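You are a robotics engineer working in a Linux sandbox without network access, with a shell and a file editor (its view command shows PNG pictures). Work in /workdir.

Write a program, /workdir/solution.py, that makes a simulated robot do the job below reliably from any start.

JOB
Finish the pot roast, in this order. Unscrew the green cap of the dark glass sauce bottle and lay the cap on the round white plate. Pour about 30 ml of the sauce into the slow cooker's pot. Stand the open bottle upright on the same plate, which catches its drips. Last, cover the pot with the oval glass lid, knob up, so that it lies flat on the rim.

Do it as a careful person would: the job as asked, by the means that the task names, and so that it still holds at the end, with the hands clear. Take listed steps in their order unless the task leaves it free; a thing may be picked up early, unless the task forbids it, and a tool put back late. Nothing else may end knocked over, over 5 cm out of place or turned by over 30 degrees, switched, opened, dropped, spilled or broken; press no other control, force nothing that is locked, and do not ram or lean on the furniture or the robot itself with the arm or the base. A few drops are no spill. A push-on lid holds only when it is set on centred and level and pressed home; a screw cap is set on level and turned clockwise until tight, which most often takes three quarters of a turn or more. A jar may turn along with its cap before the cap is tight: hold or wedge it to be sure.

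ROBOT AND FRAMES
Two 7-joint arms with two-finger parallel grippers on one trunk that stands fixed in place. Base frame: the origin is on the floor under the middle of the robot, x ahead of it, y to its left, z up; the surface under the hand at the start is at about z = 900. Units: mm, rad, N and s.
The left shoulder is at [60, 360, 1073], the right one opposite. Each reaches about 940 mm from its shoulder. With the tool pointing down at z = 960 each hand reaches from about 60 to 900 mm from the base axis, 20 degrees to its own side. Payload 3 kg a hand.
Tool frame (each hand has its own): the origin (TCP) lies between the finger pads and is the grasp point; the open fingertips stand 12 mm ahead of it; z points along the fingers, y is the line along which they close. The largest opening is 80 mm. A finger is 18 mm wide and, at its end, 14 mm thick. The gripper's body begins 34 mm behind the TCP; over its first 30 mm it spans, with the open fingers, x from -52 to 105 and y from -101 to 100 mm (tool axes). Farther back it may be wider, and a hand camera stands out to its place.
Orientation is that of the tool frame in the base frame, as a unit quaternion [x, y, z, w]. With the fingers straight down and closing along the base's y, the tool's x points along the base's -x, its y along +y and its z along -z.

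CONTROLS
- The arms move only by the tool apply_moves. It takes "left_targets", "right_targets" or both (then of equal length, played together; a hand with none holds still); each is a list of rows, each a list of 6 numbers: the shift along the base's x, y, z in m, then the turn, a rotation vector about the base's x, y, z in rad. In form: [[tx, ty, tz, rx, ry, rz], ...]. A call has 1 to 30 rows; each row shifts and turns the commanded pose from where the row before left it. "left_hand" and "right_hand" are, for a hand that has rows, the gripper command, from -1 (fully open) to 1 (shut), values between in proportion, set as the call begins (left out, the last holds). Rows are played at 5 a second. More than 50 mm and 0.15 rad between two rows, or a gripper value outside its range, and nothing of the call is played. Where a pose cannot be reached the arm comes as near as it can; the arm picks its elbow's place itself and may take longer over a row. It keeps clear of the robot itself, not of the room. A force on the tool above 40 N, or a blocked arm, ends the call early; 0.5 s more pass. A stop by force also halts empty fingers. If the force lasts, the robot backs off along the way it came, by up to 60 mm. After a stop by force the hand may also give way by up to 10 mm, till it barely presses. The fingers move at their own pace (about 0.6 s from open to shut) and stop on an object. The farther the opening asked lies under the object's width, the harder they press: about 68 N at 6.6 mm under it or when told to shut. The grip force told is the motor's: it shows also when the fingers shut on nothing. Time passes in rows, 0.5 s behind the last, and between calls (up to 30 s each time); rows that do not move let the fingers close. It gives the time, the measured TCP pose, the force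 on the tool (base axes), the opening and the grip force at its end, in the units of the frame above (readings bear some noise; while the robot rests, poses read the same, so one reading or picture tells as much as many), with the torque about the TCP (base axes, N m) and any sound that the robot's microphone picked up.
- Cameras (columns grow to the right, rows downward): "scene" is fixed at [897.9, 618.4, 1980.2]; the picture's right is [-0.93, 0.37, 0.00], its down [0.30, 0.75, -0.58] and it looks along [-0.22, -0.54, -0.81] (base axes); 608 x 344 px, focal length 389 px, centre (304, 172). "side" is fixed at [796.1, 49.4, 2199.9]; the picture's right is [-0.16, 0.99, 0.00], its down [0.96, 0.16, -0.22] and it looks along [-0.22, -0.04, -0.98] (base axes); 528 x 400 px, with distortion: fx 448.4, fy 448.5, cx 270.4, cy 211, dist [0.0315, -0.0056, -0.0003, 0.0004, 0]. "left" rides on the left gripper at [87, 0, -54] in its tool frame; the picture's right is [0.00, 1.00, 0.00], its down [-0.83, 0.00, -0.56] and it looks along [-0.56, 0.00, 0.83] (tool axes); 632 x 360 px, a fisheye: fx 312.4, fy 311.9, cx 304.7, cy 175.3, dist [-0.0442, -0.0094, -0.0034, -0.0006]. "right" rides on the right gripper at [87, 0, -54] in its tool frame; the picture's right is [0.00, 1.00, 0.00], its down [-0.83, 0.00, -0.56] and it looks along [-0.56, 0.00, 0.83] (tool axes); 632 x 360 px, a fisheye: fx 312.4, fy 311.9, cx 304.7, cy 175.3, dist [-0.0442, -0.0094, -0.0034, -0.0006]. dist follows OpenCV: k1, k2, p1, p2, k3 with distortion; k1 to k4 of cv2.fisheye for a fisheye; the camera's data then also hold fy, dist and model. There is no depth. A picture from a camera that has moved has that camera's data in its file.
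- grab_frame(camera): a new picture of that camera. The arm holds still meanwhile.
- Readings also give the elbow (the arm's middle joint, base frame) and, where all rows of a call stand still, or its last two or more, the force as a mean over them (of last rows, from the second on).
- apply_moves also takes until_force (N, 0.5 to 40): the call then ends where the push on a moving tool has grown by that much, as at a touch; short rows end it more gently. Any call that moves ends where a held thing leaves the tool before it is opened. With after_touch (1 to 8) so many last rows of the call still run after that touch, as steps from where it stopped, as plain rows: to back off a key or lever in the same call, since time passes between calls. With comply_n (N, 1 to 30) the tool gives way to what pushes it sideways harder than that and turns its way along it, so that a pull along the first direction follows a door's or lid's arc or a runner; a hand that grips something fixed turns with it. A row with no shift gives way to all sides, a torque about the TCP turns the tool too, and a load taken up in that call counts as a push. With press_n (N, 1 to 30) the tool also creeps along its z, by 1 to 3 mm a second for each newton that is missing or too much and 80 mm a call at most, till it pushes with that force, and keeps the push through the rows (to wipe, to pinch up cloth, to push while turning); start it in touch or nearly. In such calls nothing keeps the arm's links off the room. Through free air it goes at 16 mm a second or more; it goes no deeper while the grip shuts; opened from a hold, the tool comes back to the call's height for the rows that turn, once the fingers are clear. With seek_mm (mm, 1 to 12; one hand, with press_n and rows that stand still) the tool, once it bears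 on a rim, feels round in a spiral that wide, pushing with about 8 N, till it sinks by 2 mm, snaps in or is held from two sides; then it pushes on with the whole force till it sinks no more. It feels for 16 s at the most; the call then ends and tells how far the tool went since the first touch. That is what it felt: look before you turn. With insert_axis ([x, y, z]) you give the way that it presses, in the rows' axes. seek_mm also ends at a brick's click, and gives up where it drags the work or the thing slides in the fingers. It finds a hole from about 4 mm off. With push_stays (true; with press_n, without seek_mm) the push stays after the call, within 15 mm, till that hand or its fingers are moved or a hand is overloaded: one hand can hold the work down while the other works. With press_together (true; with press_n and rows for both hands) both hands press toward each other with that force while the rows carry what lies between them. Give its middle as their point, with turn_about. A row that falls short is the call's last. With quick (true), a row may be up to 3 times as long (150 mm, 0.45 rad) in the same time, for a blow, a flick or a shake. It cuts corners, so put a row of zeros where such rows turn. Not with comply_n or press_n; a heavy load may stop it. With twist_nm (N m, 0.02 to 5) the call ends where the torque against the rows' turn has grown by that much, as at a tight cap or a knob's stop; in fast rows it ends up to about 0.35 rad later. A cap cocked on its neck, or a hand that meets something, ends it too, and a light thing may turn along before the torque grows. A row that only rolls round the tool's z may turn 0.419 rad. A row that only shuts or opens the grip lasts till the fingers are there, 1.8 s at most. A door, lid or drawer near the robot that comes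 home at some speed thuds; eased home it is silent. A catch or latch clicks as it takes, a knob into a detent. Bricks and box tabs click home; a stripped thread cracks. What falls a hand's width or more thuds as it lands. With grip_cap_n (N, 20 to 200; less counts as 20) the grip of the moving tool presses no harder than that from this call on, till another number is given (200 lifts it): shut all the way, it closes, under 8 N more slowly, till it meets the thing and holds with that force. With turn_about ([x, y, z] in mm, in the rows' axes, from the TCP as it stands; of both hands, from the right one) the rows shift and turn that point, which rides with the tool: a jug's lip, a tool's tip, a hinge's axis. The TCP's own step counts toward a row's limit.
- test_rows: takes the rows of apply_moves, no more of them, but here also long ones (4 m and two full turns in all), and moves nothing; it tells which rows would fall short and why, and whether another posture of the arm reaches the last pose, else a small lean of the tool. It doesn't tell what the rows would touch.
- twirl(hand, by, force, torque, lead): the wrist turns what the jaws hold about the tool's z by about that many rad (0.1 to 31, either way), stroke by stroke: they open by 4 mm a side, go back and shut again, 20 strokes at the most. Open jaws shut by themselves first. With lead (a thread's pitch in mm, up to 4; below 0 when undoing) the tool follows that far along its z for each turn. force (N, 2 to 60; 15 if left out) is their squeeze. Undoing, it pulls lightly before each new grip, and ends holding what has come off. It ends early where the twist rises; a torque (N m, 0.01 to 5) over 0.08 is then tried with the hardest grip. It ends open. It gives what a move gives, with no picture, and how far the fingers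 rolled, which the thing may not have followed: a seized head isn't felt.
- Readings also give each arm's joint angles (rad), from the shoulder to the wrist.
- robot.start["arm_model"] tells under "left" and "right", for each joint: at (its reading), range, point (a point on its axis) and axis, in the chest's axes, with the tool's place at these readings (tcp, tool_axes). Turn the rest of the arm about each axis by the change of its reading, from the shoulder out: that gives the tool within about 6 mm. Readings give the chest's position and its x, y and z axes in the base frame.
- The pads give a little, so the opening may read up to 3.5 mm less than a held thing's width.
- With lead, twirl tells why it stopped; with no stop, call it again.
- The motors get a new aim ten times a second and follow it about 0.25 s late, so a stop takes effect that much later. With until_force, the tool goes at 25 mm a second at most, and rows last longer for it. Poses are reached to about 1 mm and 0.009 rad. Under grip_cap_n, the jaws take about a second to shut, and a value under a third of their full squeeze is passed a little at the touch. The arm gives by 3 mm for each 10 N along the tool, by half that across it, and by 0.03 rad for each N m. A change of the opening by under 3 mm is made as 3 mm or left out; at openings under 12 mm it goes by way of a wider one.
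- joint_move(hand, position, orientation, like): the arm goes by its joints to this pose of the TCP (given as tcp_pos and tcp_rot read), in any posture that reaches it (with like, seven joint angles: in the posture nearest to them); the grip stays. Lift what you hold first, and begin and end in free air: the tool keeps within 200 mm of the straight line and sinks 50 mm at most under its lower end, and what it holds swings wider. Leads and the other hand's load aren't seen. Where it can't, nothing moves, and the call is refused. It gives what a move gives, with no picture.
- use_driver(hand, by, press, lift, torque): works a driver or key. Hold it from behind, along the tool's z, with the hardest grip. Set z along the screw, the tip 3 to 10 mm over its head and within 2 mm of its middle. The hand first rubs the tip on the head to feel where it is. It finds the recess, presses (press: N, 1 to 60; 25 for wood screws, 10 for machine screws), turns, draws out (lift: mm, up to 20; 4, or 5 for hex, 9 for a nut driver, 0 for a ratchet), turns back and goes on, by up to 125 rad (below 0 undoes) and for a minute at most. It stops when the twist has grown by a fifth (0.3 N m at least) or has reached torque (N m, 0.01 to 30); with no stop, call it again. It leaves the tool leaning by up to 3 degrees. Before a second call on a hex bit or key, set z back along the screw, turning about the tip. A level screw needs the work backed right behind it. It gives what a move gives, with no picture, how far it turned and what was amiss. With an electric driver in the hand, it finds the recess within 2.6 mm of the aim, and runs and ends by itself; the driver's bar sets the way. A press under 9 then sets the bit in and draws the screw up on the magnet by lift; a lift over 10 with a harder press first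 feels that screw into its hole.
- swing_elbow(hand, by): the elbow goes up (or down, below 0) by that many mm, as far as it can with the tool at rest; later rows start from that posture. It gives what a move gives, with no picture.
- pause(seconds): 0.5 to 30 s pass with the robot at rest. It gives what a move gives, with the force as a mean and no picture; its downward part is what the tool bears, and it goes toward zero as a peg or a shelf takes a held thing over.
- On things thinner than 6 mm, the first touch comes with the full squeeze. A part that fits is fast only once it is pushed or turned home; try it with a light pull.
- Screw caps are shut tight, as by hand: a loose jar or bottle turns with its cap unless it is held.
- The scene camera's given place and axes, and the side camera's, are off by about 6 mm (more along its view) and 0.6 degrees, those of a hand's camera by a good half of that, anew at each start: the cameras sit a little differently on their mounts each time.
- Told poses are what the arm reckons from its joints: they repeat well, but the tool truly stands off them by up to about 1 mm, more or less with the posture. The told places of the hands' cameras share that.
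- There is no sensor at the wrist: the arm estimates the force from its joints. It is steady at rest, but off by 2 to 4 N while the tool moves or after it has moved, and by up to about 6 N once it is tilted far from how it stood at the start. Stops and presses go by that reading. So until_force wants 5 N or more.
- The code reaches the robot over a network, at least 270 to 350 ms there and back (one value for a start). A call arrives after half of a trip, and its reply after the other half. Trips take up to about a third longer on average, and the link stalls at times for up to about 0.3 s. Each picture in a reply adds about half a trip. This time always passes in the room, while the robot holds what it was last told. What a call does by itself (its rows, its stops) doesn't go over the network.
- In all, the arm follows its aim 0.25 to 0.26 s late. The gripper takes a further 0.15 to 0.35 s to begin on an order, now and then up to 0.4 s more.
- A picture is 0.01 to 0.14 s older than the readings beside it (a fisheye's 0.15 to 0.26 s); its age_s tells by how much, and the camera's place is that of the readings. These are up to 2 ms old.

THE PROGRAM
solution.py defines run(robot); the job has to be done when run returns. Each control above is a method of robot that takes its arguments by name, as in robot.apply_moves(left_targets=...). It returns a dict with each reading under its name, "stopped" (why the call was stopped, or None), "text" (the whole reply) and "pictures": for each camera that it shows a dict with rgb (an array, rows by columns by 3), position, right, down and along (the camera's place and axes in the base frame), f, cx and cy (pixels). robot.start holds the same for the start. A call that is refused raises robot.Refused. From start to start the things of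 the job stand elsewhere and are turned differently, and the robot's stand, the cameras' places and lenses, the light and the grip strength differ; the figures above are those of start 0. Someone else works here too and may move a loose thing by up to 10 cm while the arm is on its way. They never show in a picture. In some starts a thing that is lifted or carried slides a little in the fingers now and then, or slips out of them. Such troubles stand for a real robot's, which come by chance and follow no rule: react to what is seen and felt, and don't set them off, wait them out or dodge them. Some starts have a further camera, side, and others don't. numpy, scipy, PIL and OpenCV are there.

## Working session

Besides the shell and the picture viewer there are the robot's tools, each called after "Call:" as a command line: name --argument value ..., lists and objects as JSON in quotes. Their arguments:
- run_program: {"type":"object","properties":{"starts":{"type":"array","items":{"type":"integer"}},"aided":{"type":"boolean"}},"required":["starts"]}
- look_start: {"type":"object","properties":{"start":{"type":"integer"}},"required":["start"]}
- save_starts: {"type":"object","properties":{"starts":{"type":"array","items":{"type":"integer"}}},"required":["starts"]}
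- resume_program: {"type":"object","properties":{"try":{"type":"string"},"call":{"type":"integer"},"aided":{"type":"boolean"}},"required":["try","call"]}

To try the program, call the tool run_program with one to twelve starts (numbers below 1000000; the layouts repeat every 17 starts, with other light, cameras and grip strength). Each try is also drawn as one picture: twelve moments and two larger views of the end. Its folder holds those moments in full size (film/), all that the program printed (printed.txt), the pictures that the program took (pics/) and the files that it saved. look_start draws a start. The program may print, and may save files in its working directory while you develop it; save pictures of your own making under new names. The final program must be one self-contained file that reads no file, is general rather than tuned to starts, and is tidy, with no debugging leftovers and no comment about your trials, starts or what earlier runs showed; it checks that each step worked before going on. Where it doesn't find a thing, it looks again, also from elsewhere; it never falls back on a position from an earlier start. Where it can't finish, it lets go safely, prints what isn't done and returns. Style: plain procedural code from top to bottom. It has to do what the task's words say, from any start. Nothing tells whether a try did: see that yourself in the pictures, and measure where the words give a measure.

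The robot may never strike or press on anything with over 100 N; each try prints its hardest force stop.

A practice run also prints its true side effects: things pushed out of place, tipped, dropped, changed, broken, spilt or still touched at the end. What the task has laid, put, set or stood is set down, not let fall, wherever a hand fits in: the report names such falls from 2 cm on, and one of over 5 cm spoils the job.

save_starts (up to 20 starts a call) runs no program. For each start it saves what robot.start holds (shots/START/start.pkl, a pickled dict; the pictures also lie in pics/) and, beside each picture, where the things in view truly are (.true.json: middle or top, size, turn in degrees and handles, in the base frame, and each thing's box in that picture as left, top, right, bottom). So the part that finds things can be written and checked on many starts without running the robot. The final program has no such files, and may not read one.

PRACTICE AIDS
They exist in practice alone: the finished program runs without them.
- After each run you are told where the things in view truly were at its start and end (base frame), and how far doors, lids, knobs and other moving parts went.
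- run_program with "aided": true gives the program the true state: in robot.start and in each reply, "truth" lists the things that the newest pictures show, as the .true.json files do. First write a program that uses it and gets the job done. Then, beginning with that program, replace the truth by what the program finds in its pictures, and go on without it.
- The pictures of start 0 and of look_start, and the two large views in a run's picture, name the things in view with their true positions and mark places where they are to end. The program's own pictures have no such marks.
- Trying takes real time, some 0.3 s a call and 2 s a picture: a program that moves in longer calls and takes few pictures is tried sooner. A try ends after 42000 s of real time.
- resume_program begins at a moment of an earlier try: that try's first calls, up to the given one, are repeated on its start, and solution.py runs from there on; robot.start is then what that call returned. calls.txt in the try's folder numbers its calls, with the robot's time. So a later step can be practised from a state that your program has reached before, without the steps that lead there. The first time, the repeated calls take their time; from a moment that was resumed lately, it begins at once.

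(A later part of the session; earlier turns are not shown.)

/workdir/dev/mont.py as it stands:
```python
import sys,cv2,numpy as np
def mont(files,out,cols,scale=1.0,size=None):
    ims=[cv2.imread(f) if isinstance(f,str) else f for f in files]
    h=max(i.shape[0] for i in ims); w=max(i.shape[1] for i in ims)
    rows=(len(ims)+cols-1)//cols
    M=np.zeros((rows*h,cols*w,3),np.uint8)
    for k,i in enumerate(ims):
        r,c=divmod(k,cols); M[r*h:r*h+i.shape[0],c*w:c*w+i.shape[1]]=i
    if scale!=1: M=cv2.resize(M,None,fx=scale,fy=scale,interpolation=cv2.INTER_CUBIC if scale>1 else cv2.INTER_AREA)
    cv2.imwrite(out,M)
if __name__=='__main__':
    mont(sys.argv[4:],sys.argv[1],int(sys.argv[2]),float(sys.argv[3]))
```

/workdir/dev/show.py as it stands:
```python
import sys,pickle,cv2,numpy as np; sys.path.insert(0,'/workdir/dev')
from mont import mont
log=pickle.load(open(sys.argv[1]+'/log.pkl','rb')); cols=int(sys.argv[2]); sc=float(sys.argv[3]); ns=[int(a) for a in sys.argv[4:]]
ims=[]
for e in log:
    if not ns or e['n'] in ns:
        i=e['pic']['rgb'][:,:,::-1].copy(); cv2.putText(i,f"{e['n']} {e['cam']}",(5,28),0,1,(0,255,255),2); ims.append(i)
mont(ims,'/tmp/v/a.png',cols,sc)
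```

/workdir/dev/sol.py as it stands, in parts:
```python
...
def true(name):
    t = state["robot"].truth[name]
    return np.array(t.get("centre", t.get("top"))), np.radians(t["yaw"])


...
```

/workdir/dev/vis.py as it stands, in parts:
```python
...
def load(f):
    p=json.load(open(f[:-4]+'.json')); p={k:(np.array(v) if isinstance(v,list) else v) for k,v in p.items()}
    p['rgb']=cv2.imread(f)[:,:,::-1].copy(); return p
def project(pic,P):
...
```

View /tmp/v/a.png

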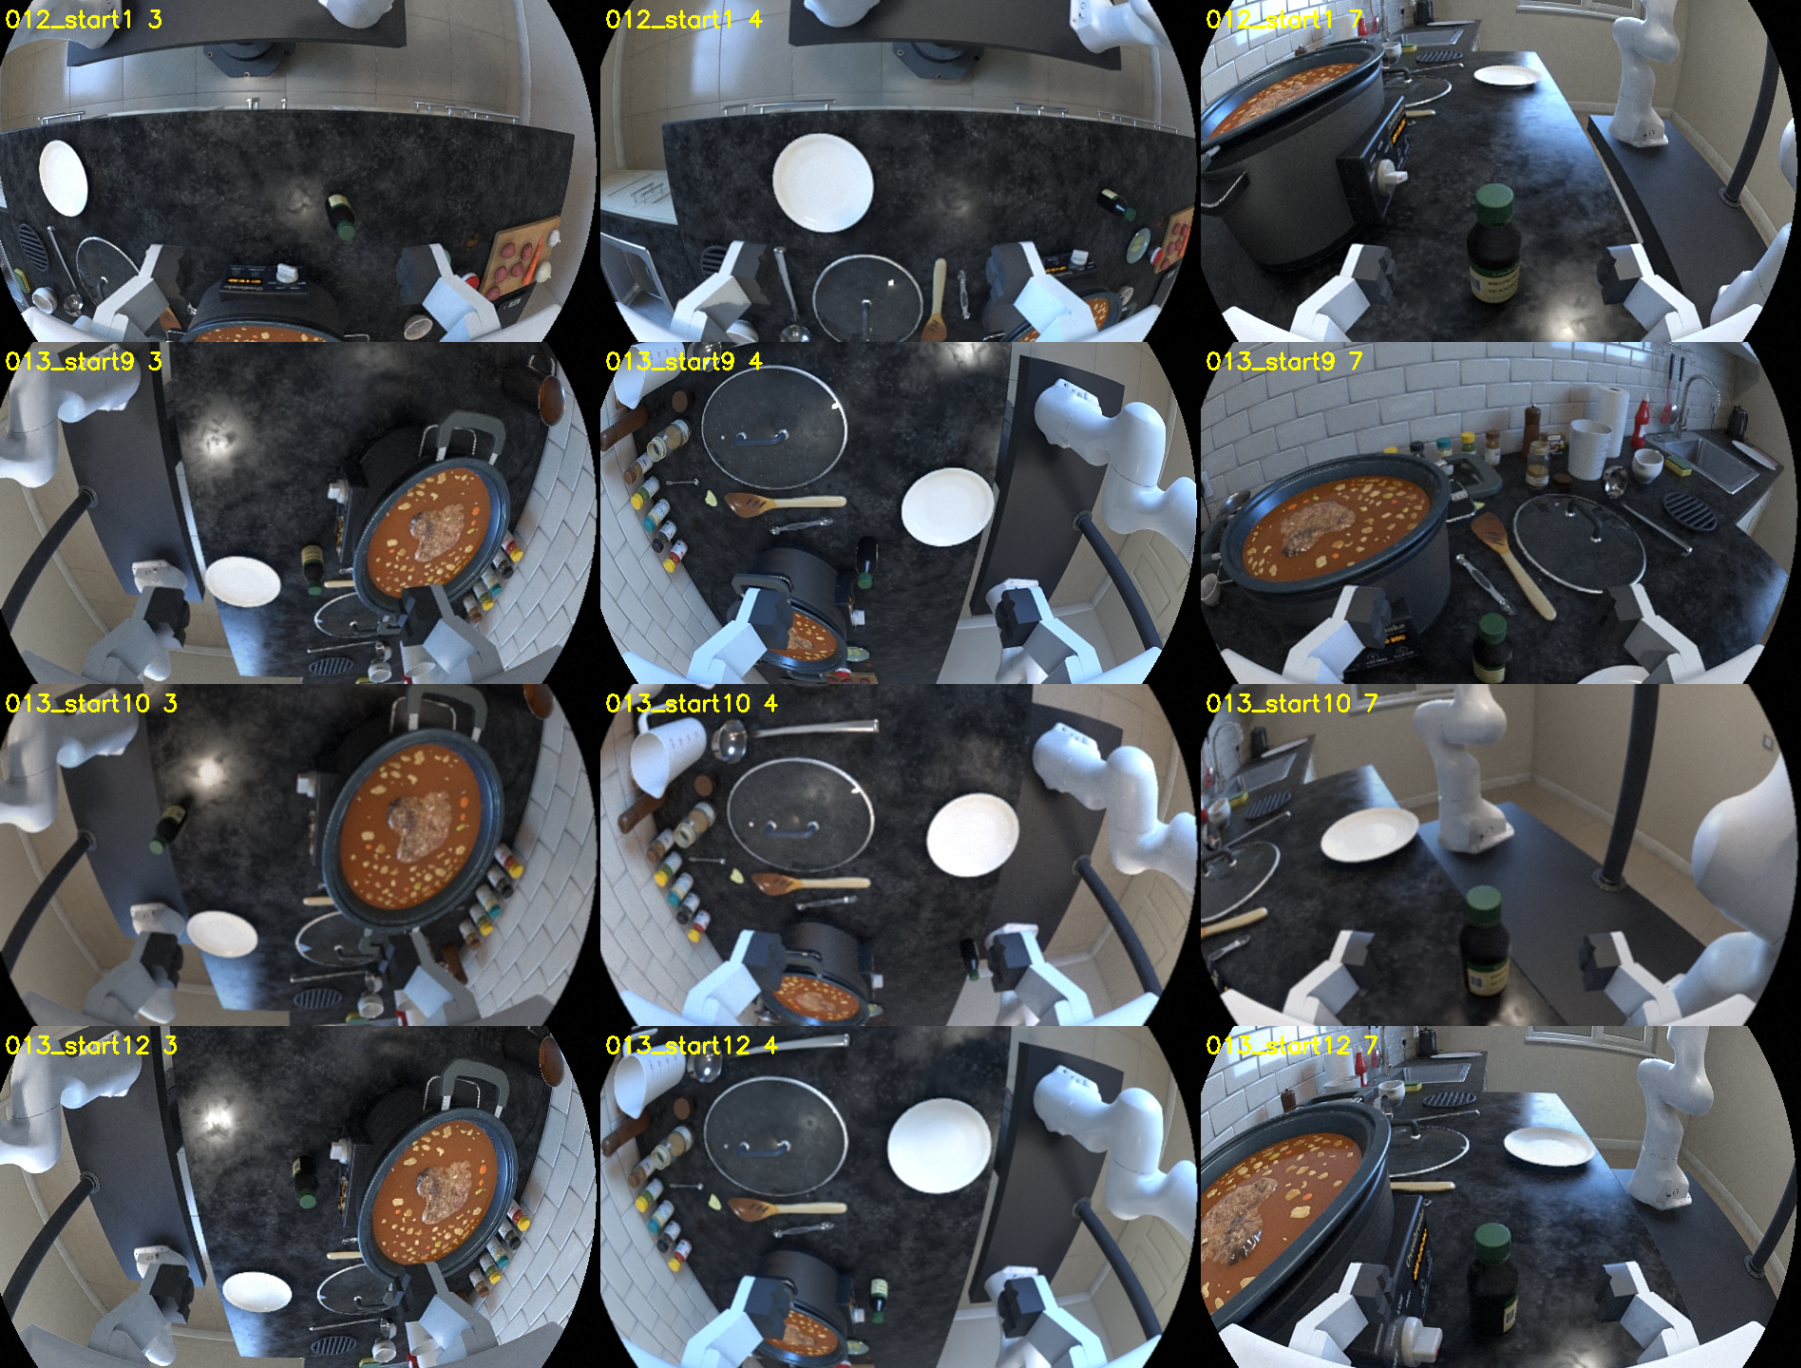

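```bash
cd /workdir; python - <<'E'
import pickle,sys,cv2,numpy as np
sys.path.insert(0,'dev')
from mont import mont
ims=[]
for r in ['013_start10','013_start11']:
    log=pickle.load(open(f'runs/{r}/log.pkl','rb'))
    for e in log:
      if e['n'] in (76,78,83,98,100,105):
        i=e['pic']['rgb'][:,:,::-1].copy(); cv2.putText(i,f"{r} {e['n']}",(5,28),0,.8,(0,255,255),2); ims.append(i)
mont(ims,'/tmp/v/a.png',3,0.95)
E
```

```text
(no output)
```

View /tmp/v/a.png

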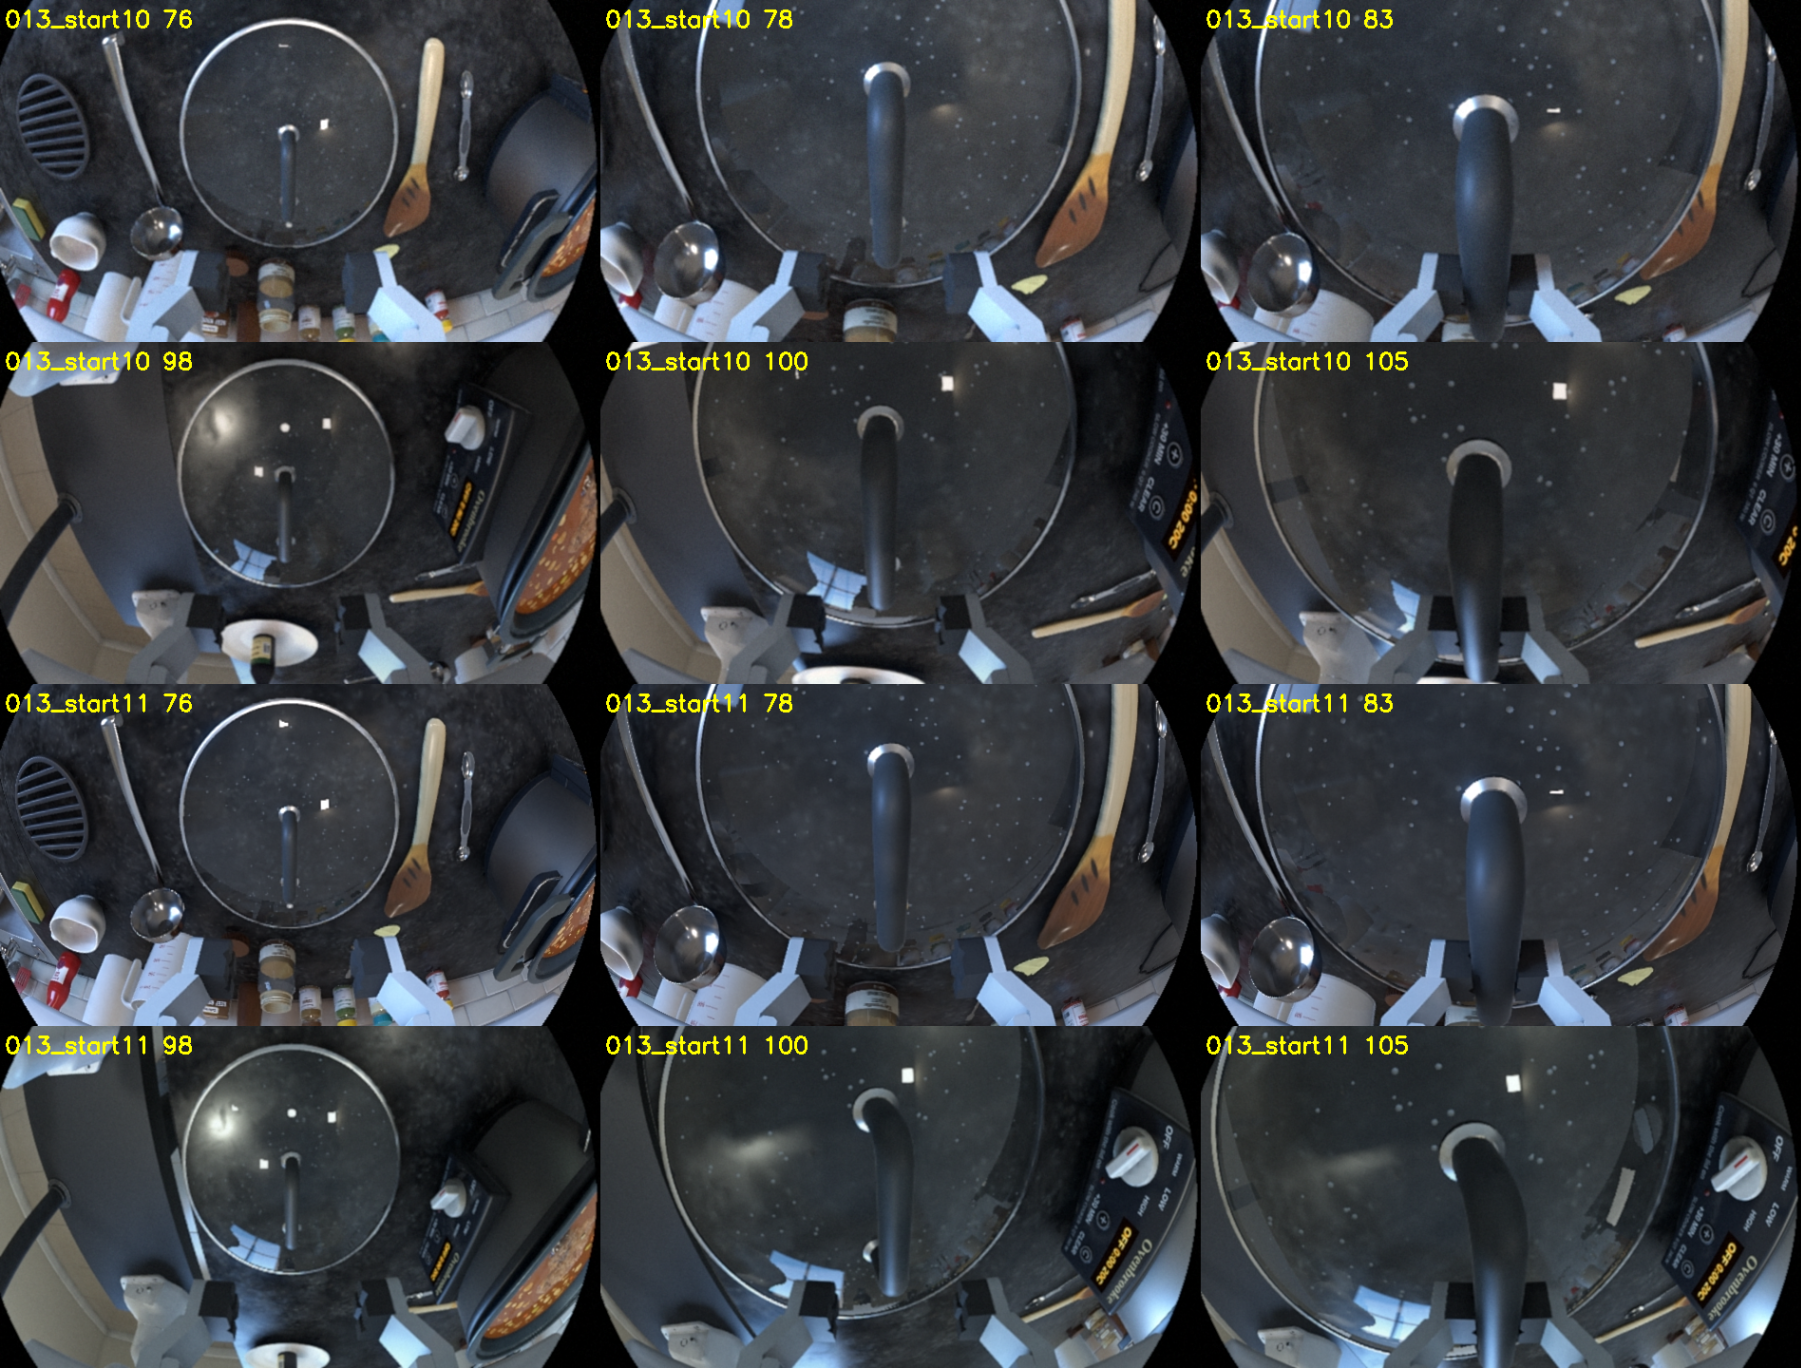

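```bash
cd /workdir; cat > dev/data.py <<'E'
import pickle,json,glob,numpy as np
def fix(p): return {k:(np.array(v) if isinstance(v,list) else v) for k,v in p.items()}
def shots():
    for d in sorted(glob.glob('/workdir/shots/*'),key=lambda s:int(s.split('/')[-1])):
        s=int(d.split('/')[-1]); D=pickle.load(open(d+'/start.pkl','rb')); T={}
        for f in glob.glob(d+'/pics/*.true.json'):
            for t in json.load(open(f))['things']: T[t['name']]=t
        yield s,{c:fix(p) for c,p in D['pictures'].items()},T
def log(r):
    L=pickle.load(open(f'/workdir/runs/{r}/log.pkl','rb')); T={}
    for e in L:
        T.update(e['truth']); e['all']=dict(T); e['pic']=fix(e['pic'])
    return L
def C(t): return np.array(t.get('centre',t.get('top')),float)
E
python - <<'E'
import sys,cv2,numpy as np
sys.path.insert(0,'dev')
from data import *; from vis import *; from mont import mont
ims=[]
for s,P,T in shots():
    b=C(T['browning sauce bottle']); b[2]=1025
    for c in ('left','right'):
        u,v=project(P[c],b).round().astype(int)
        if 20<u<610 and 20<v<340:
            r=P[c]['rgb']; print(s,c,np.median(r[v-3:v+4,u-3:u+4].reshape(-1,3),0),'counter',np.median(r[80:240,150:480].reshape(-1,3),0))
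            ims.append(cv2.resize(r[v-20:v+20,u-20:u+20,::-1],None,fx=4,fy=4,interpolation=cv2.INTER_NEAREST))
mont(ims,'/tmp/v/a.png',10)
print({k:(type(v),v if k!='rgb' else v.shape) for k,v in pickle.load(open('shots/0/start.pkl','rb'))['pictures']['left'].items()})
E
```

```text
0 left [ 80. 103.  80.] counter [42. 42. 44.]
0 right [43. 70. 53.] counter [38. 41. 45.]
1 left [ 80. 103.  84.] counter [35. 38. 41.]
1 right [46. 76. 57.] counter [40. 43. 48.]
2 right [43. 74. 57.] counter [38. 44. 48.]
3 left [60. 88. 72.] counter [32. 36. 40.]
3 right [57. 86. 65.] counter [55. 57. 61.]
4 left [64. 90. 76.] counter [33. 37. 41.]
6 left [62. 83. 68.] counter [30. 32. 35.]
6 right [47. 75. 59.] counter [42. 46. 48.]
7 right [40. 57. 46.] counter [49. 52. 54.]
8 left [ 87. 107.  84.] counter [43. 42. 42.]
8 right [53. 82. 60.] counter [45. 49. 50.]
9 left [54. 86. 68.] counter [33. 36. 38.]
9 right [57. 95. 73.] counter [47. 54. 60.]
11 left [42. 73. 58.] counter [29. 33. 35.]
11 right [67. 86. 73.] counter [39. 41. 45.]
12 left [69. 95. 78.] counter [37. 41. 43.]
12 right [54. 89. 69.] counter [48. 55. 58.]
13 right [58. 88. 64.] counter [50. 52. 52.]
14 left [ 78. 109.  86.] counter [38. 41. 45.]
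14 right [41. 68. 51.] counter [34. 38. 40.]
15 left [29. 49. 37.] counter [33. 36. 37.]
15 right [53. 77. 62.] counter [39. 41. 45.]
16 left [62. 86. 70.] counter [31. 34. 37.]
16 right [47. 73. 56.] counter [38. 41. 45.]
{'position': (<class 'numpy.ndarray'>, array([ 390.7,  247.2, 1444.8])), 'right': (<class 'numpy.ndarray'>, array([-2.5e-03,  1.0e+00, -9.0e-04])), 'down': (<class 'numpy.ndarray'>, array([0.8272, 0.0026, 0.5619])), 'along': (<class 'numpy.ndarray'>, array([ 5.619e-01,  6.000e-04, -8.272e-01])), 'f': (<class 'float'>, 312.4), 'cx': (<class 'float'>, 304.7), 'cy': (<class 'float'>, 175.3), 'fy': (<class 'float'>, 311.9), 'dist': (<class 'numpy.ndarray'>, array([-0.0442, -0.0094, -0.0034, -0.0006])), 'model': (<class 'str'>, 'fisheye'), 'age_s': (<class 'float'>, 0.208), 'rgb': (<class 'numpy.ndarray'>, (360, 632, 3))}
```

View /tmp/v/a.png

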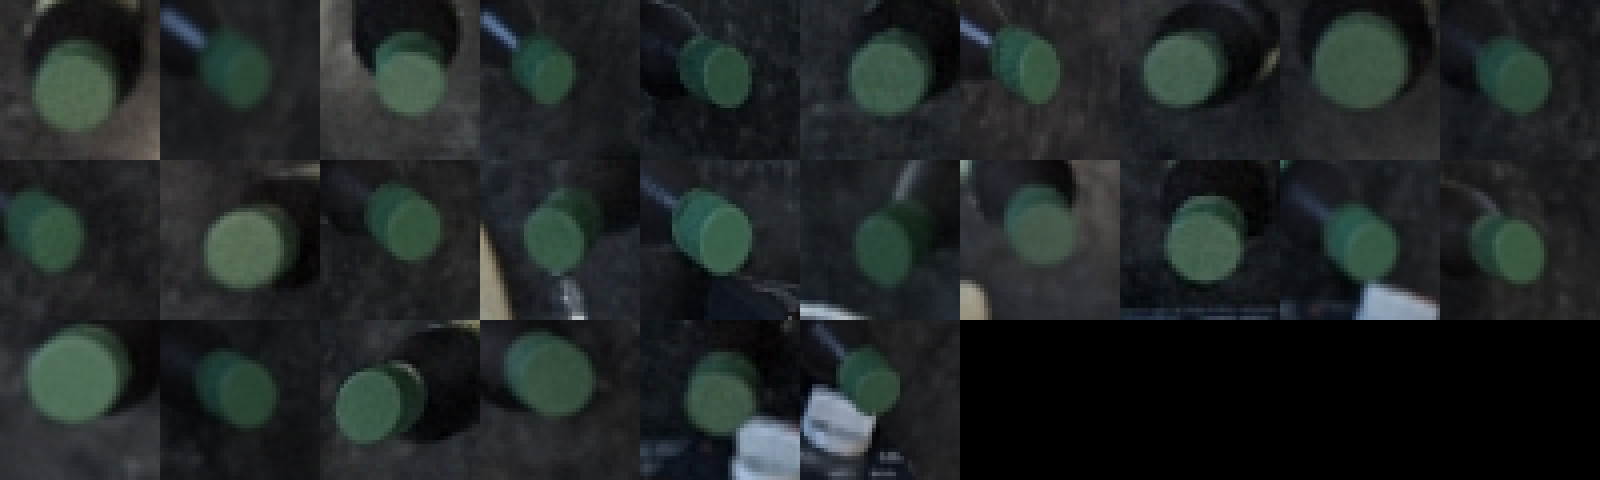

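```bash
cd /workdir; cat > dev/per.py <<'E'
import numpy as np, cv2
from scipy.optimize import least_squares
from scipy.ndimage import gaussian_filter1d
from scipy.spatial.transform import Rotation
UP = np.array([0.0, 0.0, 1.0])
def spin(vector):
    return Rotation.from_rotvec(vector).as_matrix()

def project(picture, points):
    local = (points - picture["position"]) @ np.array([picture["right"], picture["down"], picture["along"]]).T
    radius = np.hypot(local[..., 0], local[..., 1]) + 1e-9
    angle = np.arctan2(radius, local[..., 2])
    scale = np.where(angle < 1.05, angle * np.polyval([*picture["dist"][::-1], 1], angle ** 2), 10) / radius
    return np.stack([picture["cx"] + picture["f"] * scale * local[..., 0],
                     picture["cy"] + picture["fy"] * scale * local[..., 1]], -1)

def sample(picture, image, points):
    pixels = project(picture, points).astype(np.float32)
    return cv2.remap(image, pixels[..., 0], pixels[..., 1], cv2.INTER_LINEAR, borderValue=float("nan"))

def colours(picture):
    return cv2.split(cv2.GaussianBlur(picture["rgb"].astype(np.float32), (0, 0), 0.8))
def ramp(value, low, high):
    return np.clip((value - low) / (high - low), 0, 1)
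def green(picture):
    r, g, b = colours(picture)
    return ramp((g - np.maximum(r, b)) / (g + 15), 0.03, 0.12)
def orange(picture):
    r, g, b = colours(picture)
    return ramp((r - b) / (r + g + b + 20), 0.06, 0.24)
def white(picture):
    return ramp(np.min(colours(picture), 0), 70, 160)
def bright(picture):
    return np.log(np.mean(colours(picture), 0) + 10)

def oval(a, b, count=120):
    turn = np.linspace(0, 2 * np.pi, count, endpoint=False)
    normals = np.column_stack([b * np.cos(turn), a * np.sin(turn), 0 * turn])
    return np.column_stack([a * np.cos(turn), b * np.sin(turn), 0 * turn]), normals / np.linalg.norm(normals, axis=1)[:, None]

def trace(picture, image, points, normals, reach, thin):
    steps = np.arange(-reach - 6, reach + 6.01, 0.5)
    profiles = sample(picture, image, points[:, None] + steps[:, None] * normals[:, None])
    if thin:
        smooth = gaussian_filter1d(profiles, 2, axis=1)
        response = smooth[:, 12:-12] - np.maximum(smooth[:, 2:-22], smooth[:, 22:-2])
    else:
        response = -gaussian_filter1d(profiles, 2, axis=1, order=1)[:, 12:-12] * 6
    seen = np.isfinite(response).all(1)
    response = np.nan_to_num(response)
    good = seen & (response.max(1) > 0.15)
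    return points + steps[12:-12][response.argmax(1), None] * normals, good, seen
E
cat > /tmp/cal1.py <<'E'
import sys; sys.path.insert(0,'/workdir/dev')
from per import *; from data import *
np.set_printoptions(precision=2,suppress=True,linewidth=170)
# joint calibration of shapes + camera errors
runs=['012_start1','013_start10','013_start11']
obs=[]
for ri,r in enumerate(runs):
    for e in log(r):
        if e['cam'] not in('left','right'): continue
        p=e['pic']
        for k,(name,ab,dz,f,thin) in enumerate([('side plate',(99,99),10,white,0),('glass lid',(161,131),-30,bright,1),('pot rim',(140,112),-30,orange,0)]):
            if name not in e['truth']: continue
            t=e['truth'][name]; c=C(t); R=spin(UP*np.radians(t['yaw']))
            if t.get('tilt',0)>0: continue
            if (p['position'][2]-c[2]-dz)/np.linalg.norm(p['position']-c-dz*UP)<0.7: continue
            P,N=oval(*ab); q,g,s=trace(p,f(p),P@R.T+c+dz*UP,N@R.T,10,thin)
            if g.sum()<50: continue
            obs.append((ri,e['cam'],k,p,c,R,q[g],e['n']))
print(len(obs))
def res(x,split=False):
    out=[]
    for ri,cam,k,p,c,R,q,n in obs:
        a,b,dz=x[3*k:3*k+3]; j=9+(2*ri+(cam=='right'))*6; F=np.array([p['right'],p['down'],p['along']]).T
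        pos=p['position']+F@x[j:j+3]; d=(q-p['position'])@spin(F@x[j+3:j+6]/1000).T
        w=(pos+d*((c[2]+dz-pos[2])/d[:,2])[:,None]-c)@R
        out.append((np.hypot(w[:,0]/a,w[:,1]/b)-1)*(a+b)/2)
    if split: return out
    return np.r_[np.concatenate(out),x[9:]/20]
x0=np.r_[99,99,10,161,131,-30,140,112,-30,np.zeros(36)]
s=least_squares(res,x0,loss='cauchy',f_scale=0.7)
print(s.x[:9].reshape(3,3)); print(s.x[9:].reshape(-1,6))
for o,r in zip(obs,res(s.x,True)): print(o[0],o[1],o[2],o[7],len(r),np.median(r).round(2),np.median(abs(r)).round(2),(abs(r)<1.5).mean().round(2),end=' | ')
E
python /tmp/cal1.py
```

```text
63
[[ 99.66  99.85  11.6 ]
 [159.45 129.83 -29.31]
 [148.66 120.35 -22.53]]
[[-2.09 -0.54 -2.36 -5.39 -2.34 -0.25]
 [ 2.79  3.18  1.55 -1.48 10.38  0.97]
 [ 3.58 -3.25 -5.09 -4.71  7.47  1.87]
 [ 2.21 -1.03 -2.09  0.87 -1.14 -2.87]
 [-1.92 -2.3  -0.83 -2.62 -1.7   4.11]
 [-0.84 -0.49 -0.36 -8.23 -0.25  2.21]]
0 right 0 4 120 0.31 0.48 0.93 | 0 right 1 4 85 0.39 0.55 0.87 | 0 right 0 49 112 -0.19 0.28 1.0 | 0 right 0 55 119 -0.12 0.18 1.0 | 0 left 0 73 65 -0.02 0.77 0.8 | 0 right 1 77 119 -0.0 1.65 0.45 | 0 right 1 79 72 0.76 0.76 0.83 | 0 right 1 82 65 0.4 0.67 0.89 | 0 right 1 84 50 -0.48 0.81 0.72 | 0 right 1 87 58 -0.62 1.25 0.69 | 0 right 1 91 117 -0.04 0.37 0.97 | 0 left 1 94 86 -0.16 0.53 0.88 | 0 left 2 94 64 0.29 0.52 0.88 | 0 left 1 96 56 0.13 0.35 0.89 | 0 left 1 98 109 0.11 0.26 1.0 | 0 left 1 112 108 -0.55 0.6 0.91 | 0 left 2 112 64 0.32 0.47 0.91 | 1 left 2 3 75 0.08 0.79 0.64 | 1 right 0 4 120 1.09 1.09 0.57 | 1 right 1 4 111 -0.09 0.46 1.0 | 1 right 0 49 110 0.04 0.17 1.0 | 1 right 0 55 111 0.19 0.22 1.0 | 1 left 0 64 50 -0.21 0.25 1.0 | 1 left 0 66 54 0.02 0.24 1.0 | 1 left 0 68 53 0.04 0.25 1.0 | 1 left 0 72 65 0.22 0.44 0.85 | 1 right 1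 76 120 0.05 0.29 1.0 | 1 right 1 78 69 0.01 0.32 0.99 | 1 right 1 80 63 0.01 0.4 0.95 | 1 right 1 83 54 -1.22 1.24 0.78 | 1 right 1 90 113 -0.06 0.66 0.93 | 1 left 1 93 98 -0.18 0.67 0.79 | 1 left 2 93 56 0.36 0.7 0.71 | 1 left 1 98 112 0.02 0.54 0.96 | 1 left 1 100 62 0.56 0.81 0.94 | 1 left 1 102 62 0.94 1.0 0.73 | 1 left 1 105 61 -0.28 0.33 0.9 | 1 left 2 107 67 -7.82 7.82 0.42 | 1 left 1 109 70 -1.6 1.6 0.47 | 1 left 2 109 61 -5.32 5.32 0.44 | 1 left 1 112 78 0.01 0.41 0.99 | 1 left 2 112 93 -0.63 0.76 0.61 | 2 right 0 4 120 -0.08 0.33 1.0 | 2 right 1 4 119 -0.1 0.56 0.92 | 2 right 0 49 114 -0.52 0.57 1.0 | 2 right 0 55 111 -0.23 0.29 1.0 | 2 left 0 66 52 0.07 0.18 1.0 | 2 left 0 68 52 0.08 0.24 1.0 | 2 left 0 72 65 -0.13 0.32 0.85 | 2 right 1 76 120 0.17 0.49 0.98 | 2 right 1 78 70 0.06 0.5 0.96 | 2 right 1 80 63 0.4 0.78 0.9 | 2 right 1 83 54 -0.1 0.39 0.93 | 2 right 1 86 64 0.56 0.69 0.91 | 2 right 1 90 117 -0.05 0.4 0.95 | 2 left 1 93 91 -0.05 0.28 0.98 | 2 left 2 93 50 0.04 0.96 0.8 | 2 left 1 98 96 -0.13 0.32 0.99 | 2 left 1 100 76 -0.07 0.42 0.78 | 2 left 1 102 54 0.32 0.92 0.67 | 2 left 1 105 51 0.14 0.59 0.78 | 2 left 1 112 79 -1.05 1.05 0.67 | 2 left 2 112 64 -5.87 5.87 0.25 | 
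```

```bash
cd /workdir; sed -i "s/(140,112),-30/(149,120),-24/; s/(161,131)/(160,130)/; s/99,99,10,161,131,-30,140,112,-30/99,99,10,161,131,-30,149,120,-24/; s/^for o,r in zip(obs,res(s.x,True)): /for o,r in zip(obs,res(s.x,True)):\n  if o[2]==2: /" /tmp/cal1.py; python /tmp/cal1.py; python - <<'E'
import sys; sys.path.insert(0,'/workdir/dev')
from data import *
L=log('013_start11'); print(L[-1]['all'])
E
```

```text
74
[[ 99.62  99.9   11.62]
 [159.48 129.86 -29.32]
 [151.04 120.2  -21.71]]
[[-2.95 -0.93 -2.73 -4.97 -0.28 -2.23]
 [ 2.64  3.11  1.52 -1.73 10.82  1.28]
 [ 2.87 -2.54 -5.23 -1.35 10.29 -1.07]
 [ 2.21 -1.05 -2.11  0.82 -1.15 -2.79]
 [-2.14 -2.25 -1.17 -2.86 -0.95  4.33]
 [-0.81 -0.48 -0.37 -8.23 -0.28  2.21]]
0 left 2 59 56 0.04 0.55 0.93 | 0 left 2 61 56 -0.02 0.73 0.91 | 0 left 2 63 55 -0.08 0.34 0.93 | 0 left 2 94 120 0.45 0.61 0.76 | 0 left 2 96 101 0.27 0.57 0.94 | 0 left 2 107 78 -0.04 0.35 0.96 | 0 left 2 109 63 0.0 0.59 0.84 | 0 left 2 112 120 -0.02 0.41 0.99 | 1 left 2 3 120 0.33 0.75 0.74 | 1 left 2 58 65 1.21 1.21 0.77 | 1 left 2 93 102 0.83 0.87 0.81 | 1 left 2 95 84 1.17 1.17 0.7 | 1 left 2 107 67 -0.91 0.91 0.82 | 1 left 2 109 65 -1.69 1.69 0.46 | 1 left 2 112 99 -1.25 1.25 0.63 | 2 left 2 58 65 0.28 0.46 0.95 | 2 left 2 93 101 -0.4 0.47 1.0 | 2 left 2 95 84 0.52 0.79 0.74 | 2 left 2 107 71 -1.45 1.45 0.54 | 2 left 2 112 94 -2.15 2.15 0.21 | {'browning sauce bottle': {'name': 'browning sauce bottle', 'centre': [405.0, -352.0, 969.0], 'size': [47.0, 47.0, 126.0], 'yaw': -61.0, 'tilt': 0, 'foot_top_z': [906.0, 1032.0]}, 'side plate': {'name': 'side plate', 'centre': [404.0, -362.0, 910.0], 'size': [200.0, 197.0, 20.0], 'yaw': 21.0, 'tilt': 0, 'foot_top_z': [900.0, 920.0]}, 'slow cooker pot': {'name': 'slow cooker pot', 'centre': [750.0, 100.0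, 1036.0], 'size': [492.0, 300.0, 130.0], 'yaw': -90.0, 'tilt': 0, 'foot_top_z': [971.0, 1100.0], 'handles': [[747.0, -134.0, 1096.0], [749.0, 334.0, 1096.0]]}, 'glass lid': {'name': 'glass lid', 'centre': [751.0, 101.0, 1131.0], 'size': [327.0, 267.0, 77.0], 'yaw': 89.0, 'tilt': 0, 'foot_top_z': [1092.0, 1169.0], 'handles': [[751.0, 101.0, 1159.0]]}, 'pot rim': {'name': 'pot rim', 'top': [750.0, 100.0, 1092.0], 'size': [332.0, 272.0], 'yaw': -90.0}, 'onion piece': {'name': 'onion piece', 'centre': [753.0, 236.0, 1066.0], 'size': [23.0, 20.0, 9.0], 'yaw': -26.0, 'tilt': 5, 'foot_top_z': [1061.0, 1071.0]}, 'bottle cap': {'name': 'bottle cap', 'centre': [406.0, -405.0, 914.0], 'size': [28.0, 28.0, 16.0], 'yaw': 146.0, 'tilt': 0, 'foot_top_z': [906.0, 922.0]}, 'heat dial': {'name': 'heat dial', 'centre': [586.0, 145.0, 972.0], 'handles': [[578.0, 145.0, 972.0]], 'moves': 'turns', 'axis': [1.0, 0.0, 0.0], 'pivot': [594.0, 145.0, 972.0], 'now': -60.0, 'shut_open': [-60.0, 60.0]}, 'celery slice': {'name': 'celery slice', 'centre': [829.0, 125.0, 1066.0], 'size': [18.0, 10.0, 9.0], 'yaw': -145.0, 'tilt': 17, 'foot_top_z': [1060.0, 1072.0]}, 'carrot slice': {'name': 'carrot slice', 'centre': [679.0, 87.0, 1063.0], 'size': [19.0, 16.0, 15.0], 'yaw': -152.0, 'tilt': 59, 'foot_top_z': [1052.0, 1074.0]}, 'oval measuring spoon': {'name': 'oval measuring spoon', 'centre': [706.0, -116.0, 904.0], 'size': [164.0, 25.0, 9.0], 'yaw': -168.0, 'tilt': 0, 'foot_top_z': [900.0, 909.0]}, 'wooden spoon': {'name': 'wooden spoon', 'centre': [738.0, -180.0, 908.0], 'size': [286.0, 67.0, 16.0], 'yaw': 1.0, 'tilt': 3, 'foot_top_z': [898.0, 917.0]}, 'slow cooker': {'name': 'slow cooker', 'centre': [744.0, 100.0, 991.0], 'size': [416.0, 298.0, 182.0], 'yaw': -90.0, 'tilt': 0, 'foot_top_z': [900.0, 1082.0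]}, 'beef roast': {'name': 'beef roast', 'centre': [749.0, 125.0, 1026.0], 'size': [168.0, 138.0, 103.0], 'yaw': -91.0, 'tilt': 0, 'foot_top_z': [975.0, 1078.0]}, 'clear key': {'name': 'clear key', 'centre': [595.0, 42.0, 963.0], 'handles': [[594.0, 42.0, 963.0]], 'moves': 'slides', 'axis': [1.0, 0.0, 0.0], 'now': -0.0, 'shut_open': [0.0, 2.0]}, 'timer key': {'name': 'timer key', 'centre': [595.0, 81.0, 963.0], 'handles': [[594.0, 81.0, 963.0]], 'moves': 'slides', 'axis': [1.0, 0.0, 0.0], 'now': -0.0, 'shut_open': [0.0, 2.0]}, 'bay leaf': {'name': 'bay leaf', 'centre': [936.0, -189.0, 901.0], 'size': [41.0, 36.0, 2.0], 'yaw': -115.0, 'tilt': 3, 'foot_top_z': [899.0, 903.0]}, 'herb dish': {'name': 'herb dish', 'centre': [640.0, 485.0, 909.0], 'size': [124.0, 121.0, 19.0], 'yaw': -90.0, 'tilt': 0, 'foot_top_z': [900.0, 919.0]}, 'ladle': {'name': 'ladle', 'centre': [715.0, -535.0, 944.0], 'size': [309.0, 82.0, 87.0], 'yaw': 0.0, 'tilt': 0, 'foot_top_z': [900.0, 987.0], 'handles': [[659.0, -534.0, 917.0]]}, 'trivet': {'name': 'trivet', 'centre': [670.0, -700.0, 909.0], 'size': [180.0, 180.0, 18.0], 'yaw': -90.0, 'tilt': 0, 'foot_top_z': [900.0, 918.0]}, 'roast seasoning jar': {'name': 'roast seasoning jar', 'centre': [965.0, -375.0, 958.0], 'size': [58.0, 58.0, 116.0], 'yaw': -110.0, 'tilt': 0, 'foot_top_z': [900.0, 1016.0]}, 'jar cap': {'name': 'jar cap', 'centre': [945.0, -445.0, 908.0], 'size': [50.0, 49.0, 17.0], 'yaw': -90.0, 'tilt': 0, 'foot_top_z': [900.0, 917.0]}, 'round measuring spoon': {'name': 'round measuring spoon', 'centre': [1017.0, -242.0, 902.0], 'size': [130.0, 17.0, 9.0], 'yaw': -180.0, 'tilt': 3, 'foot_top_z': [894.0, 910.0]}, 'measuring jug': {'name': 'measuring jug', 'centre': [975.0, -565.0, 972.0], 'size': [173.0, 120.0, 145.0], 'yaw': -82.0, 'tilt':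 0, 'foot_top_z': [900.0, 1045.0], 'handles': [[986.0, -645.0, 980.0]]}, 'pepper mill': {'name': 'pepper mill', 'centre': [1110.0, -440.0, 990.0], 'size': [56.0, 56.0, 180.0], 'yaw': -90.0, 'tilt': 0, 'foot_top_z': [900.0, 1080.0]}, 'garlic bit': {'name': 'garlic bit', 'centre': [762.0, 157.0, 1073.0], 'size': [10.0, 6.0, 3.0], 'yaw': -153.0, 'tilt': 9, 'foot_top_z': [1071.0, 1076.0]}}
```

```bash
cd /workdir; python - <<'E'
import sys; sys.path.insert(0,'/workdir/dev')
from per import *; from data import *; from mont import mont
ims=[]
# polar unwrapping about the rim ellipse, plane z=1066
for r,n in [('012_start1',94),('013_start10',93),('013_start11',93),('013_start11',95),('013_start11',107),('013_start11',112)]:
    e=[e for e in log(r) if e['n']==n][0]; p=e['pic']; c=C(e['all']['pot rim']); c[2]=1066
    P,N=oval(148,118,720); R=spin(UP*np.pi/2)
    st=np.arange(-15,60,0.33)
    px=project(p,(P@R.T+c)[None]+st[:,None,None]*(N@R.T)[None]).astype(np.float32)
    i=cv2.remap(p['rgb'],px[...,0],px[...,1],cv2.INTER_CUBIC)[:,:,::-1]
    i=np.clip((i/255.)**0.7*280,0,255).astype(np.uint8); i[45,::6]=255
    ims.append(i)
mont(ims,'/tmp/v/a.png',2,1.1)
E
```

```text
(no output)
```

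View /tmp/v/a.png

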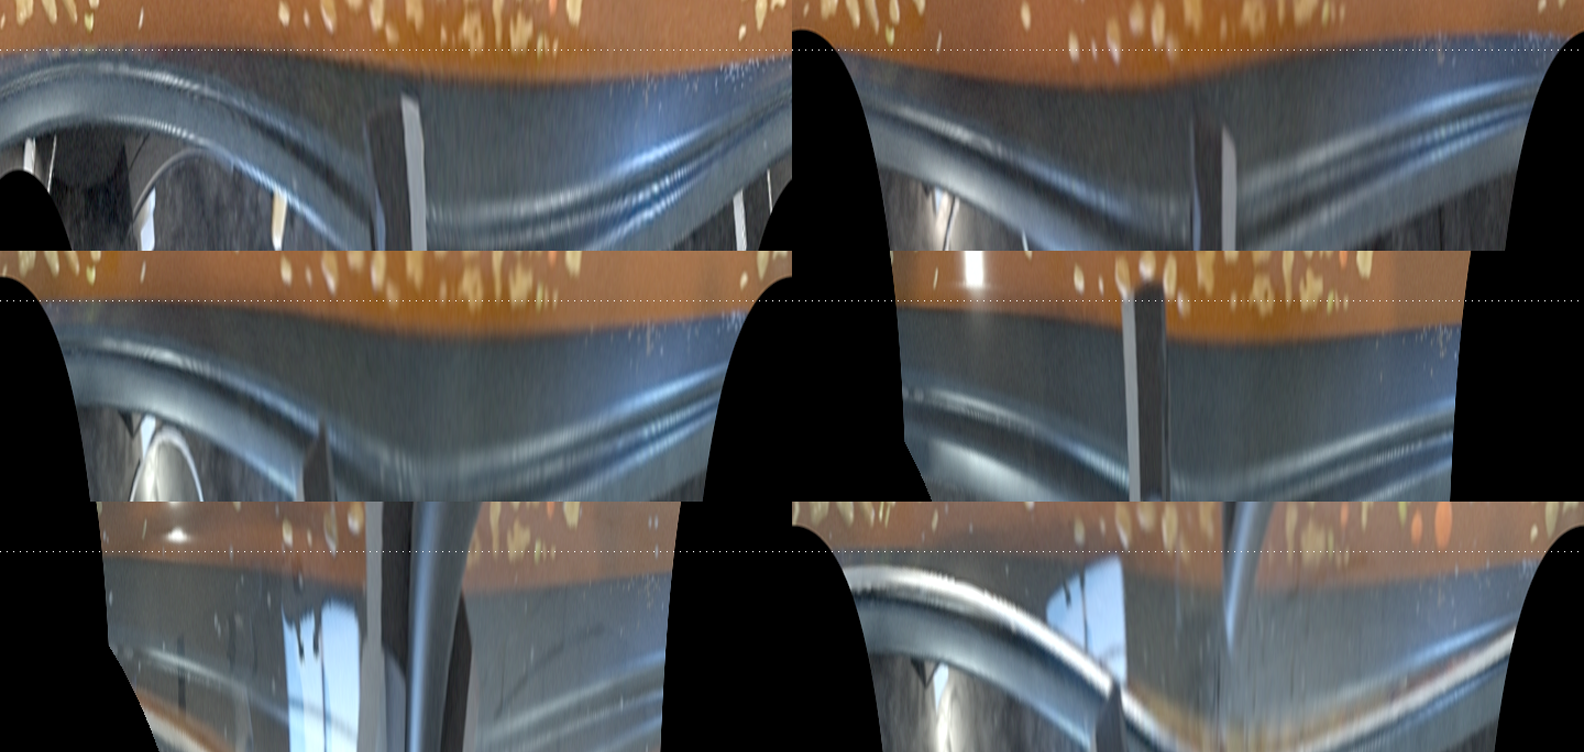

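```bash
cd /workdir; python - <<'E'
import re
s=open('dev/per.py').read()
s=s.replace("return ramp((r - b) / (r + g + b + 20), 0.06, 0.24)","return (r - b) / 90").replace("return ramp(np.min(colours(picture), 0), 70, 160)","return (np.min(colours(picture), 0) - 40) / 150")
open('dev/per.py','w').write(s)
s=open('/tmp/cal1.py').read()
s=s.replace("if g.sum()<50: continue","if g.sum()<50 or (k==2 and e['n']>100): continue")
open('/tmp/cal1.py','w').write(s)
E
python /tmp/cal1.py
```

```text
69
[[ 99.76 100.08  11.52]
 [159.49 129.82 -29.12]
 [150.34 120.09 -21.32]]
[[-3.05 -0.94 -3.03 -6.14 -0.54 -1.4 ]
 [ 2.85  3.05  1.39 -1.93 10.47  1.07]
 [ 3.39 -2.57 -5.   -2.93  7.98  0.69]
 [ 1.96 -1.44 -2.51 -0.72 -0.8  -0.53]
 [-2.27 -2.39 -1.11 -3.77 -1.16  4.75]
 [-0.79 -0.87 -0.61 -9.33 -0.51  2.69]]
0 left 2 59 62 -0.16 0.28 0.9 | 0 left 2 61 59 -0.34 0.37 0.93 | 0 left 2 63 60 -0.19 0.22 0.92 | 0 left 2 65 50 0.66 0.71 0.86 | 0 left 2 94 120 0.57 0.6 0.84 | 0 left 2 96 100 -0.06 0.21 0.97 | 1 left 2 3 120 -0.02 0.57 0.98 | 1 left 2 58 65 0.27 0.29 1.0 | 1 left 2 93 102 -0.11 0.3 1.0 | 1 left 2 95 84 0.45 0.47 1.0 | 2 left 2 58 65 -0.1 0.17 1.0 | 2 left 2 60 53 -0.21 0.25 0.81 | 2 left 2 93 101 -0.77 0.77 0.79 | 2 left 2 95 84 0.04 0.49 0.92 | 
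```

```bash
cd /workdir; cat > dev/vol.py <<'E'
import numpy as np
def V(th,r=21.5,rn=10.5,z0=4,z1=74,z2=105,top=126,head=0.0,round_=False):
    z=np.arange(z0,top,0.25)+.125
    R=np.interp(z,[z1,z2],[r,rn])
    if round_: R=rn+(r-rn)*(0.5+0.5*np.cos(np.pi*np.clip((z-z1)/(z2-z1),0,1)))
    t=np.radians(th); d=np.clip((-rn+((top-z)*np.cos(t)+head)/np.sin(t))/R,-1,1)
    return (R**2*(np.pi/2+np.arcsin(d)+d*np.sqrt(1-d*d))).sum()*.25/1000
if __name__=='__main__':
    ths=[30,50,60,65,70,74,78,80,81,82,84,86,86.7,88,90,92]
    print(ths)
    for k in [dict(),dict(r=21,rn=10),dict(head=1.5),dict(head=3),dict(r=22,rn=10,head=2),dict(r=21,rn=10,head=3,z1=80),dict(r=22.5,rn=10,head=1,z1=80)]:
        print(k,[round(V(t,**k)) for t in ths])
E
python dev/vol.py; ls runs/011_start0/pics | head -50; cat runs/011_start0/printed.txt | head -40
```

```text
[30, 50, 60, 65, 70, 74, 78, 80, 81, 82, 84, 86, 86.7, 88, 90, 92]
{} [133, 130, 127, 122, 113, 102, 85, 75, 70, 64, 54, 43, 40, 33, 24, 15]
{'r': 21, 'rn': 10} [126, 124, 121, 117, 109, 99, 83, 73, 68, 63, 53, 43, 39, 33, 24, 15]
{'head': 1.5} [133, 131, 128, 124, 117, 107, 91, 81, 76, 71, 60, 49, 46, 39, 29, 20]
{'head': 3} [134, 132, 130, 127, 120, 112, 97, 87, 82, 77, 66, 56, 52, 45, 35, 26]
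{'r': 22, 'rn': 10, 'head': 2} [138, 136, 134, 130, 123, 114, 98, 88, 83, 77, 67, 56, 52, 45, 35, 25]
{'r': 21, 'rn': 10, 'head': 3, 'z1': 80} [131, 129, 127, 124, 118, 110, 96, 87, 82, 77, 67, 56, 53, 46, 36, 26]
{'r': 22.5, 'rn': 10, 'head': 1, 'z1': 80} [148, 146, 142, 137, 129, 118, 100, 89, 84, 78, 67, 56, 52, 45, 35, 25]
077_left.json
077_left.png
079_left.json
079_left.png
081_left.json
081_left.png
083_left.json
083_left.png
086_left.json
086_left.png
088_left.json
088_left.png
090_left.json
090_left.png
092_left.json
092_left.png
095_left.json
095_left.png
097_left.json
097_left.png
098_left.json
098_left.png
099_left.json
099_left.png
100_left.json
100_left.png
102_left.json
102_left.png
105_left.json
105_left.png
107_left.json
107_left.png
109_left.json
109_left.png
112_left.json
112_left.png
114_left.json
114_left.png
116_left.json
116_left.png
118_left.json
118_left.png
122_left.json
122_left.png
77.5 77.15 104.6 0
78.0 77.57 106.2 0
78.5 78.45 107.7 0
79.0 78.78 109.3 0
79.5 79.32 111.0 0
80.0 79.82 112.7 0
80.5 80.15 114.4 0
81.0 80.82 115.9 4
81.5 81.32 117.5 12
82.0 81.85 119.1 77
hold 45
hold 85
hold 113
123.4 86.684648877857
hold 774
125.2 86.684648877857
hold 150
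127.2 86.684648877857
hold 23
129.0 86.684648877857
hold 15
130.9 86.684648877857
hold 15
132.7 86.684648877857
hold 18
134.6 86.684648877857
hold 37
136.6 86.684648877857
hold 52
138.5 86.684648877857
```

```bash
cd /workdir; python dev/show.py runs/013_start11 3 0.95 9 11 16 18 21 45 49 55 62 64 70 72; cat runs/013_start10/printed.txt
```

```text
heading -119.99999999999999
bottle gap 46.0
strokes 5
lid gap 14.3
lid gap 14.5
```

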